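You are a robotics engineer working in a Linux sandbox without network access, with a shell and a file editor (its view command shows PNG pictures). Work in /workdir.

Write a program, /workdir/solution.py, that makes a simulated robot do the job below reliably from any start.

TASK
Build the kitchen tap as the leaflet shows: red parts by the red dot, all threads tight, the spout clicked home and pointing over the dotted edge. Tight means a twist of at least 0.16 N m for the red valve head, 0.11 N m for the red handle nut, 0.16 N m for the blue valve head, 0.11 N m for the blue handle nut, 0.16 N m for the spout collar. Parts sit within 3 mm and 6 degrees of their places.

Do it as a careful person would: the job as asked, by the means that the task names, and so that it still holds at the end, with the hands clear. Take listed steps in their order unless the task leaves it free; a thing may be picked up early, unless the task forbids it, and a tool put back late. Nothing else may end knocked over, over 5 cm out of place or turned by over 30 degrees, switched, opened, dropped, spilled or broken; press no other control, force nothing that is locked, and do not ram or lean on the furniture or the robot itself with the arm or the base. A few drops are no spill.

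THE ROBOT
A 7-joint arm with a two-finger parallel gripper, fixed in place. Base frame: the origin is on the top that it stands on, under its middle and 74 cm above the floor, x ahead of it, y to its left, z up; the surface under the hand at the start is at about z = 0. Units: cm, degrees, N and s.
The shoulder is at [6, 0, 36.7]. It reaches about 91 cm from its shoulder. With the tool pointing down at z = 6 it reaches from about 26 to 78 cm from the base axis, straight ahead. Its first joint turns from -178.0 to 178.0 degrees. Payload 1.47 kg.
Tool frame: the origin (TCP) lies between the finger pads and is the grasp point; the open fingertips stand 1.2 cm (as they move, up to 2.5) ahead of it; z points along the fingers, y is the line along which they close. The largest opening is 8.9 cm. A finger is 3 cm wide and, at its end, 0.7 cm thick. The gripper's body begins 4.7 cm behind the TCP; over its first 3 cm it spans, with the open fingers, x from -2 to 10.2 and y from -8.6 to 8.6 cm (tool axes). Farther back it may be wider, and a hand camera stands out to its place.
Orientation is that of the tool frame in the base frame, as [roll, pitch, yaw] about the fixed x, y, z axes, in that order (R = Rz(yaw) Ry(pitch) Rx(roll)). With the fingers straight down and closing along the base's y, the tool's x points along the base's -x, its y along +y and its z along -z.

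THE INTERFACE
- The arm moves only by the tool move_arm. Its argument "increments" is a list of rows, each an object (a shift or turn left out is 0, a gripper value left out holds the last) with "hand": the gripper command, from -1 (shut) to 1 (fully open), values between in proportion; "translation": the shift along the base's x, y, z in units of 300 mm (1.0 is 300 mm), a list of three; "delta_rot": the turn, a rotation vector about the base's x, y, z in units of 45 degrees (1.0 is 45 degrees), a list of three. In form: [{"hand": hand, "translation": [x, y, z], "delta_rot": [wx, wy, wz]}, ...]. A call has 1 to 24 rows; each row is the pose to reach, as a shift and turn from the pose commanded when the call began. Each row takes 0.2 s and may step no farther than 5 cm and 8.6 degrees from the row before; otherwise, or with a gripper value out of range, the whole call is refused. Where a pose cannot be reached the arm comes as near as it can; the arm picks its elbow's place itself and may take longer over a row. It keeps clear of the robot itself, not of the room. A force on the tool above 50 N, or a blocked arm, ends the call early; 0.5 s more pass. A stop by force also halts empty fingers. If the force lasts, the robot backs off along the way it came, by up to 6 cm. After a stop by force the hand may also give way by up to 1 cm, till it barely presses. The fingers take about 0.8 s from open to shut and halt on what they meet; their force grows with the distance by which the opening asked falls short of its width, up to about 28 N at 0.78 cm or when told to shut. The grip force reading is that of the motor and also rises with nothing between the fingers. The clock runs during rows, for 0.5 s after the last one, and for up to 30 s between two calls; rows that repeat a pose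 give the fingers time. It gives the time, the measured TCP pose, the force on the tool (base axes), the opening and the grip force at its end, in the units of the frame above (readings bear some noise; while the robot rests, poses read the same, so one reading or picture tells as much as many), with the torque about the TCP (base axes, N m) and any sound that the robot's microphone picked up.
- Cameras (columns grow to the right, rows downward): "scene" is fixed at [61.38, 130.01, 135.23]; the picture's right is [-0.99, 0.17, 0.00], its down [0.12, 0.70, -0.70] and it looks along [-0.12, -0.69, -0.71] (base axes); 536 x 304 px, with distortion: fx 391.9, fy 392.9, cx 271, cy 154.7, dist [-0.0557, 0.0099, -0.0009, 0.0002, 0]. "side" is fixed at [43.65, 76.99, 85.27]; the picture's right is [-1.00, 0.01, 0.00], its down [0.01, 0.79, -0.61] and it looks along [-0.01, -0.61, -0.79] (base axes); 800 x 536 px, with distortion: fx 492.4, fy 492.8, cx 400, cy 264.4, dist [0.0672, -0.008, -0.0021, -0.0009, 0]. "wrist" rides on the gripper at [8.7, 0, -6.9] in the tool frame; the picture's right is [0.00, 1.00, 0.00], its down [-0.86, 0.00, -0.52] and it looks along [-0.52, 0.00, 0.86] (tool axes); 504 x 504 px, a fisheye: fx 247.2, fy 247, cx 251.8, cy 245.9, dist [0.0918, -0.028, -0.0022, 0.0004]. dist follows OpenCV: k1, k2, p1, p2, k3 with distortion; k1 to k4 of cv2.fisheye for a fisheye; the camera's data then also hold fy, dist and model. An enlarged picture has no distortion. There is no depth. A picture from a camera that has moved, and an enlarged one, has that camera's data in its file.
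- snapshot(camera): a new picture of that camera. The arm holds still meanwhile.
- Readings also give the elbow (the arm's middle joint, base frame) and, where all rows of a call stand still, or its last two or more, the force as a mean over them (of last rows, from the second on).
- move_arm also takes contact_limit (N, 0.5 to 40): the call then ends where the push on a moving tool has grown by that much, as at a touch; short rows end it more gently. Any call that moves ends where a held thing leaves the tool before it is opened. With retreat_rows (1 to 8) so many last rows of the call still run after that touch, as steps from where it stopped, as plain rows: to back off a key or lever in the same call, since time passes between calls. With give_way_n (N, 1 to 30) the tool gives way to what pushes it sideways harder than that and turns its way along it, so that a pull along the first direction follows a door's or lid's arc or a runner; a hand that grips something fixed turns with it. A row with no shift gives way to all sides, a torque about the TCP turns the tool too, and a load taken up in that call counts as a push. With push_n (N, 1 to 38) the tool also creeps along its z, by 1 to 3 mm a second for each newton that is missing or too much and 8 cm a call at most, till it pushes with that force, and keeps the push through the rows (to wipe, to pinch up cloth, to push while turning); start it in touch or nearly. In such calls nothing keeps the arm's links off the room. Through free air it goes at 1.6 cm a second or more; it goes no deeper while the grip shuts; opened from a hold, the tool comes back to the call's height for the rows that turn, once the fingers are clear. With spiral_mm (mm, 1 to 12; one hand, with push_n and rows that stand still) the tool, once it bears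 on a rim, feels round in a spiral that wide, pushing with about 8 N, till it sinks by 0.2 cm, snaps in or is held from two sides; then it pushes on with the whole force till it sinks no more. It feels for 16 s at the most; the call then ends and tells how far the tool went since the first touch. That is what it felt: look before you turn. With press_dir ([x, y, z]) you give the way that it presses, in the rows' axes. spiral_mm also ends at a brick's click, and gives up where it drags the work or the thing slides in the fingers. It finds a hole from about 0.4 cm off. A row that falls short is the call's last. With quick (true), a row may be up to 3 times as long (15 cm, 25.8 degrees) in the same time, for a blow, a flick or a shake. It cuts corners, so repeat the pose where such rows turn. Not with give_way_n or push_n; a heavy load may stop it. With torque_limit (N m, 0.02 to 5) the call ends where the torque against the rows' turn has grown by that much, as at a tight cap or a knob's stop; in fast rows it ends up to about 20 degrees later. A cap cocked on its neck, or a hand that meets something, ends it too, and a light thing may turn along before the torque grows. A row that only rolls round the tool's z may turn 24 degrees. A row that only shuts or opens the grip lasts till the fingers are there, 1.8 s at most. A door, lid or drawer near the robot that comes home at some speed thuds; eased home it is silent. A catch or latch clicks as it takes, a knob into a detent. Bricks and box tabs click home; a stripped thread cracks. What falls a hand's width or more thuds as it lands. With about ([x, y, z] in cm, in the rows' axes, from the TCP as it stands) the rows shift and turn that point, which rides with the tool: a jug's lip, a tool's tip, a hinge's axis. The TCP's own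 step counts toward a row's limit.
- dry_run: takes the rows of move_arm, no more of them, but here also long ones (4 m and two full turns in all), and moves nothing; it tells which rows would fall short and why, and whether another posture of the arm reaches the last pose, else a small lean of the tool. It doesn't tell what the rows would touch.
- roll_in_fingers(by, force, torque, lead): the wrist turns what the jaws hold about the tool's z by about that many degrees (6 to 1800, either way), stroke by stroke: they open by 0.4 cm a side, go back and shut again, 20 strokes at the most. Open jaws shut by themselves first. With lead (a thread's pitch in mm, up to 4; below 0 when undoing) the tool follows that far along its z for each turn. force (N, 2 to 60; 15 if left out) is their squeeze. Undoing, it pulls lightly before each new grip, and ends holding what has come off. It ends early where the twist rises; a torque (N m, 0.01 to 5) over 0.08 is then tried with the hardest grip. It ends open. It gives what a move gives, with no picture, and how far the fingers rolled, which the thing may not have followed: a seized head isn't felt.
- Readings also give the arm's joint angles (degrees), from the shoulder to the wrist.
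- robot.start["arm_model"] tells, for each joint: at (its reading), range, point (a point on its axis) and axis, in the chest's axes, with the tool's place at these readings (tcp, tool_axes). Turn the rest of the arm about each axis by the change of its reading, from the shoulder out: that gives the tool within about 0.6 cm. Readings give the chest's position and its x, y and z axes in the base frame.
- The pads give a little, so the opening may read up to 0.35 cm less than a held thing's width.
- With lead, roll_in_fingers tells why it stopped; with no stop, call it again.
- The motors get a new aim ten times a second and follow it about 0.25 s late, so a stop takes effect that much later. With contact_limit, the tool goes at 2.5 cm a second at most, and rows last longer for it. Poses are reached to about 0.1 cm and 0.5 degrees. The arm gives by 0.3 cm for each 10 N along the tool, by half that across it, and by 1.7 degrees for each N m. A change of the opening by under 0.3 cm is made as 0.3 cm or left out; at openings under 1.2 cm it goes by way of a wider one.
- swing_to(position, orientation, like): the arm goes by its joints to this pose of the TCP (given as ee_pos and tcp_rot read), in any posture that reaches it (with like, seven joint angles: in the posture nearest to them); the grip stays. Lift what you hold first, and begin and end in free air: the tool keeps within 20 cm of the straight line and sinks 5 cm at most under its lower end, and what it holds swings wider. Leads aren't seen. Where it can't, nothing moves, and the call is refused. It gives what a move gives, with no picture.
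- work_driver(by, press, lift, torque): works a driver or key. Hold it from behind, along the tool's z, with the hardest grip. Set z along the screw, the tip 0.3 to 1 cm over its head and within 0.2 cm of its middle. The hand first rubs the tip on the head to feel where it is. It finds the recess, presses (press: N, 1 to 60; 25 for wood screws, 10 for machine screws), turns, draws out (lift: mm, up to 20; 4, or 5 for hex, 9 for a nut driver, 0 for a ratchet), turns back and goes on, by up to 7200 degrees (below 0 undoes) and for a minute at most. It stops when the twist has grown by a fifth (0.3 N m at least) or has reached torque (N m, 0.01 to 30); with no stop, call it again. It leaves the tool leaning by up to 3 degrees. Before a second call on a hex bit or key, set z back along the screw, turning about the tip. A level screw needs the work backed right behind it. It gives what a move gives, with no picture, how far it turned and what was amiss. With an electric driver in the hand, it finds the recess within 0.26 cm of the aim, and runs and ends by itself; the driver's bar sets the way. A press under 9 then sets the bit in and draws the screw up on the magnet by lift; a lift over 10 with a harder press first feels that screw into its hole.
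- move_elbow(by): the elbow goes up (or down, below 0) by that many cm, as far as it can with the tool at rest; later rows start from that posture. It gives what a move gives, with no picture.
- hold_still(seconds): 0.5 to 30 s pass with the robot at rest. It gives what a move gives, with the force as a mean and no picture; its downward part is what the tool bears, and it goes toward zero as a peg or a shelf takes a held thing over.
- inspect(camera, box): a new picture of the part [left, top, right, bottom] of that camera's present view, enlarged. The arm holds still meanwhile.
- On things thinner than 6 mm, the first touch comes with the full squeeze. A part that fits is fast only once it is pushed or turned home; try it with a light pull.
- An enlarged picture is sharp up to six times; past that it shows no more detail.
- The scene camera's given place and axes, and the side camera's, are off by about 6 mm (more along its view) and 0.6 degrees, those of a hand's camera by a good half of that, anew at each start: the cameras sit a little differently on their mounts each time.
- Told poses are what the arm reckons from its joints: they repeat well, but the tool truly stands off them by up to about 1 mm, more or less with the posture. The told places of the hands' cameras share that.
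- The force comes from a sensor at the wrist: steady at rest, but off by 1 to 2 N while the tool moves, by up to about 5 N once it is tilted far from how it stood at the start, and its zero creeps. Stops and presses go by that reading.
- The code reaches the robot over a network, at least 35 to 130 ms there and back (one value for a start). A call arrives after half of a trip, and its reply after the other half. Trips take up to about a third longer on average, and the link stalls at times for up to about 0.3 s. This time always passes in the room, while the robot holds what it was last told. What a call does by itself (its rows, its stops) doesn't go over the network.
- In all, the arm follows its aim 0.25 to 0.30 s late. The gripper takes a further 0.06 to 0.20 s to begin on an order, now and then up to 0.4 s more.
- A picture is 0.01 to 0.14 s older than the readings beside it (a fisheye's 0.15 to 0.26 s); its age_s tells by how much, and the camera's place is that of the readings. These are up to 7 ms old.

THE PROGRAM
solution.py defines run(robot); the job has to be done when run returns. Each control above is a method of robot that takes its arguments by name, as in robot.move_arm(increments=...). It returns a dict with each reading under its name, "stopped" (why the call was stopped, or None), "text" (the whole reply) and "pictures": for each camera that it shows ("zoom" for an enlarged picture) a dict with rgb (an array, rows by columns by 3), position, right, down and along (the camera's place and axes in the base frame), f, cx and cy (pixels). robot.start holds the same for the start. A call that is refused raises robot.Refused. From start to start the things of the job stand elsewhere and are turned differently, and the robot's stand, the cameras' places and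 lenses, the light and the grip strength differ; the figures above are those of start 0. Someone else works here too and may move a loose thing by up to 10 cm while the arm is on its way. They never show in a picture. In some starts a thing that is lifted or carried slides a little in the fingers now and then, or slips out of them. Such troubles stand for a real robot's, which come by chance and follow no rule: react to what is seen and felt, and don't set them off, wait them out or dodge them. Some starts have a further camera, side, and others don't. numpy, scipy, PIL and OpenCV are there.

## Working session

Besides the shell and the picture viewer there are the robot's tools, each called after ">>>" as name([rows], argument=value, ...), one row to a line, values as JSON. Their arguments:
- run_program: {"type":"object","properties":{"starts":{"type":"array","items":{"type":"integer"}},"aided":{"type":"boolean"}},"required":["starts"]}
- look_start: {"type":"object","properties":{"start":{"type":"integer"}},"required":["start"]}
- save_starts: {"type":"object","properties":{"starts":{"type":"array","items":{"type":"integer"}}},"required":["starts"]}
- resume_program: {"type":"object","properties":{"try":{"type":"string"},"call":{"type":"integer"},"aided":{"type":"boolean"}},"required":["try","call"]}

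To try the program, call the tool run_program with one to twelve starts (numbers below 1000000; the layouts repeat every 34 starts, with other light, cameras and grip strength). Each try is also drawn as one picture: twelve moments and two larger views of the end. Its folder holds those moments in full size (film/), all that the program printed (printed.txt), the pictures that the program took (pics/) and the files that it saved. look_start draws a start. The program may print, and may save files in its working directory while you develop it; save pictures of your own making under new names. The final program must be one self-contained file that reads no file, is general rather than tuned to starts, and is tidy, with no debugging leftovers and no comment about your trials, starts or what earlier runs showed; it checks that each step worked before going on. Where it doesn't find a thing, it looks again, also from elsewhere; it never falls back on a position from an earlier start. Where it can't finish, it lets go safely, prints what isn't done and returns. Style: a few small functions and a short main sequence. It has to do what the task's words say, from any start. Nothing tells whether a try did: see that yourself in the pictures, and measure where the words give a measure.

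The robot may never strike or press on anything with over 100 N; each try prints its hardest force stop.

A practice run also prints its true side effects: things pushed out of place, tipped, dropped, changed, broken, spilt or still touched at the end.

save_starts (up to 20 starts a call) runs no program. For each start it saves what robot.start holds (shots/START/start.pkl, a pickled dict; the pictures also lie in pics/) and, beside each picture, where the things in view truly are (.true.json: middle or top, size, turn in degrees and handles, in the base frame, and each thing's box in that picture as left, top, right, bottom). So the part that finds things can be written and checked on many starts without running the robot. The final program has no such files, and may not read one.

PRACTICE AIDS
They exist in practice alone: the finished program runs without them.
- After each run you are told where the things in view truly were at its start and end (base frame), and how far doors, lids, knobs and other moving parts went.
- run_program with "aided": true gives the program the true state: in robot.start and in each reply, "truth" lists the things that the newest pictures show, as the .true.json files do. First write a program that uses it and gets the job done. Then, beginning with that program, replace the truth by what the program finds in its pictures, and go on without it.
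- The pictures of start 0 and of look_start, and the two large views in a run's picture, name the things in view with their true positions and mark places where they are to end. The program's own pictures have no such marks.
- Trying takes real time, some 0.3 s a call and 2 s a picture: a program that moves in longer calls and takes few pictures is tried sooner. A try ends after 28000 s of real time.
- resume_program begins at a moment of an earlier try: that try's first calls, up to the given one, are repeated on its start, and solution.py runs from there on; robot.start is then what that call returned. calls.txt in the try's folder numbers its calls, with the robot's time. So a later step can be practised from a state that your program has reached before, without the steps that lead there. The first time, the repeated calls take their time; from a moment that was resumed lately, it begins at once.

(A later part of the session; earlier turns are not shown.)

View /workdir/t.png

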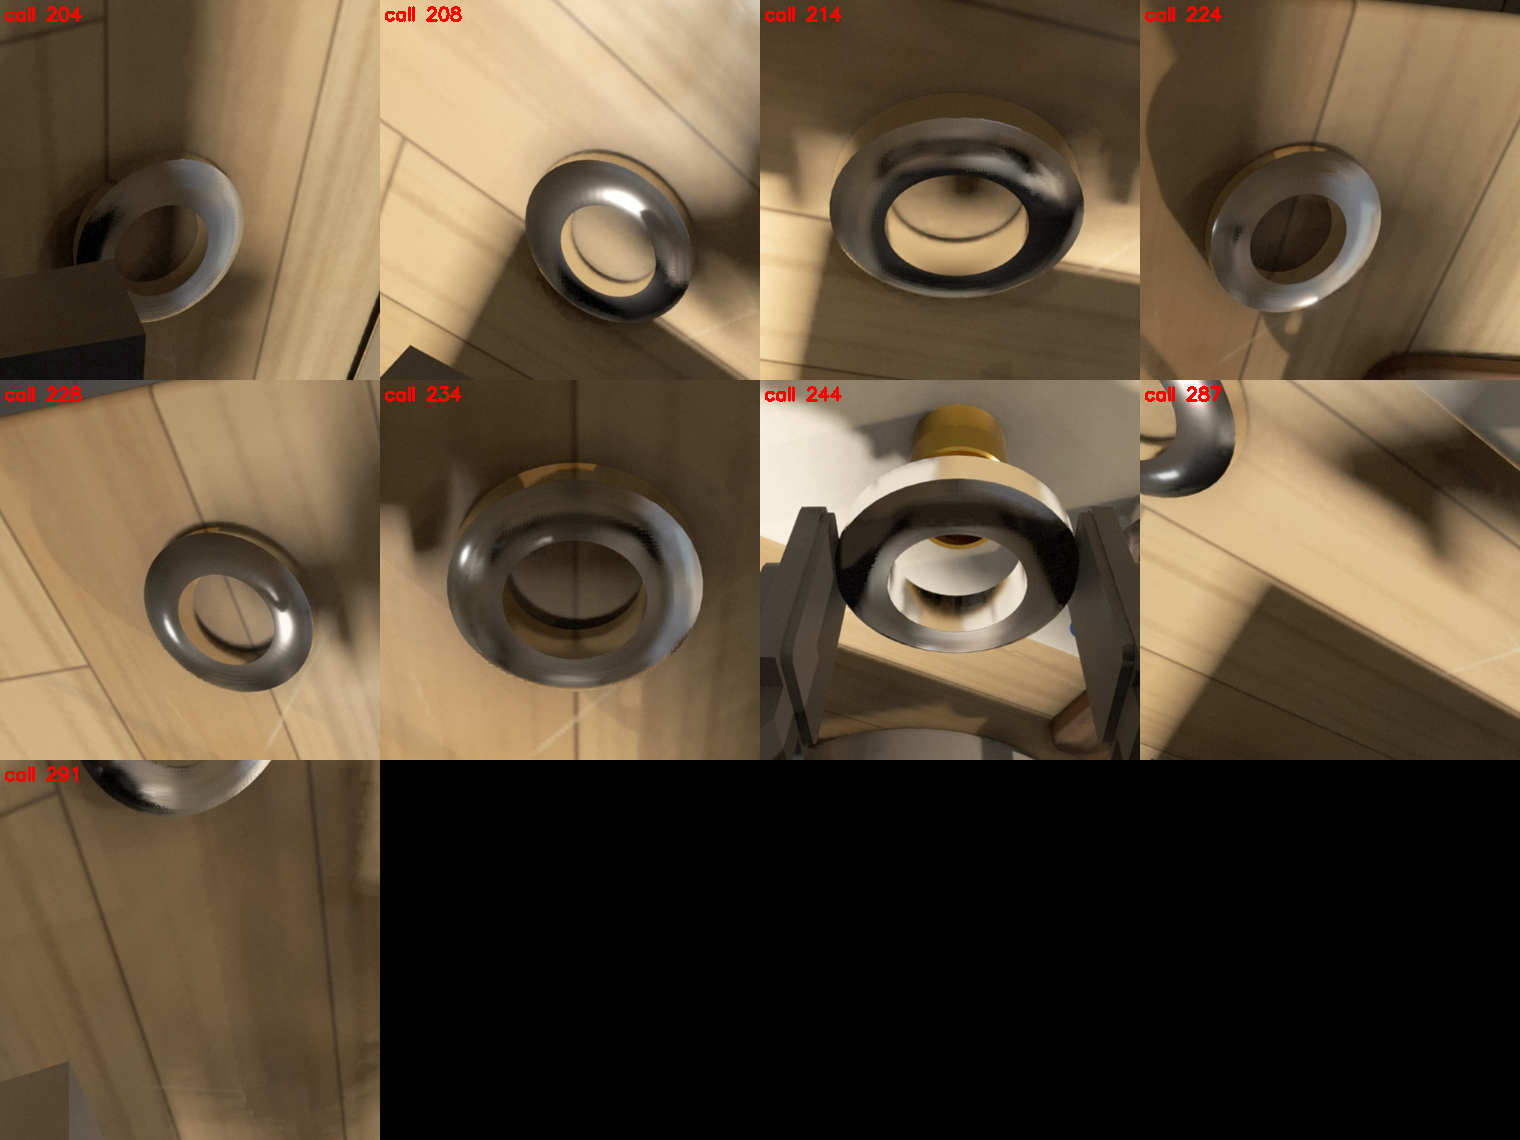

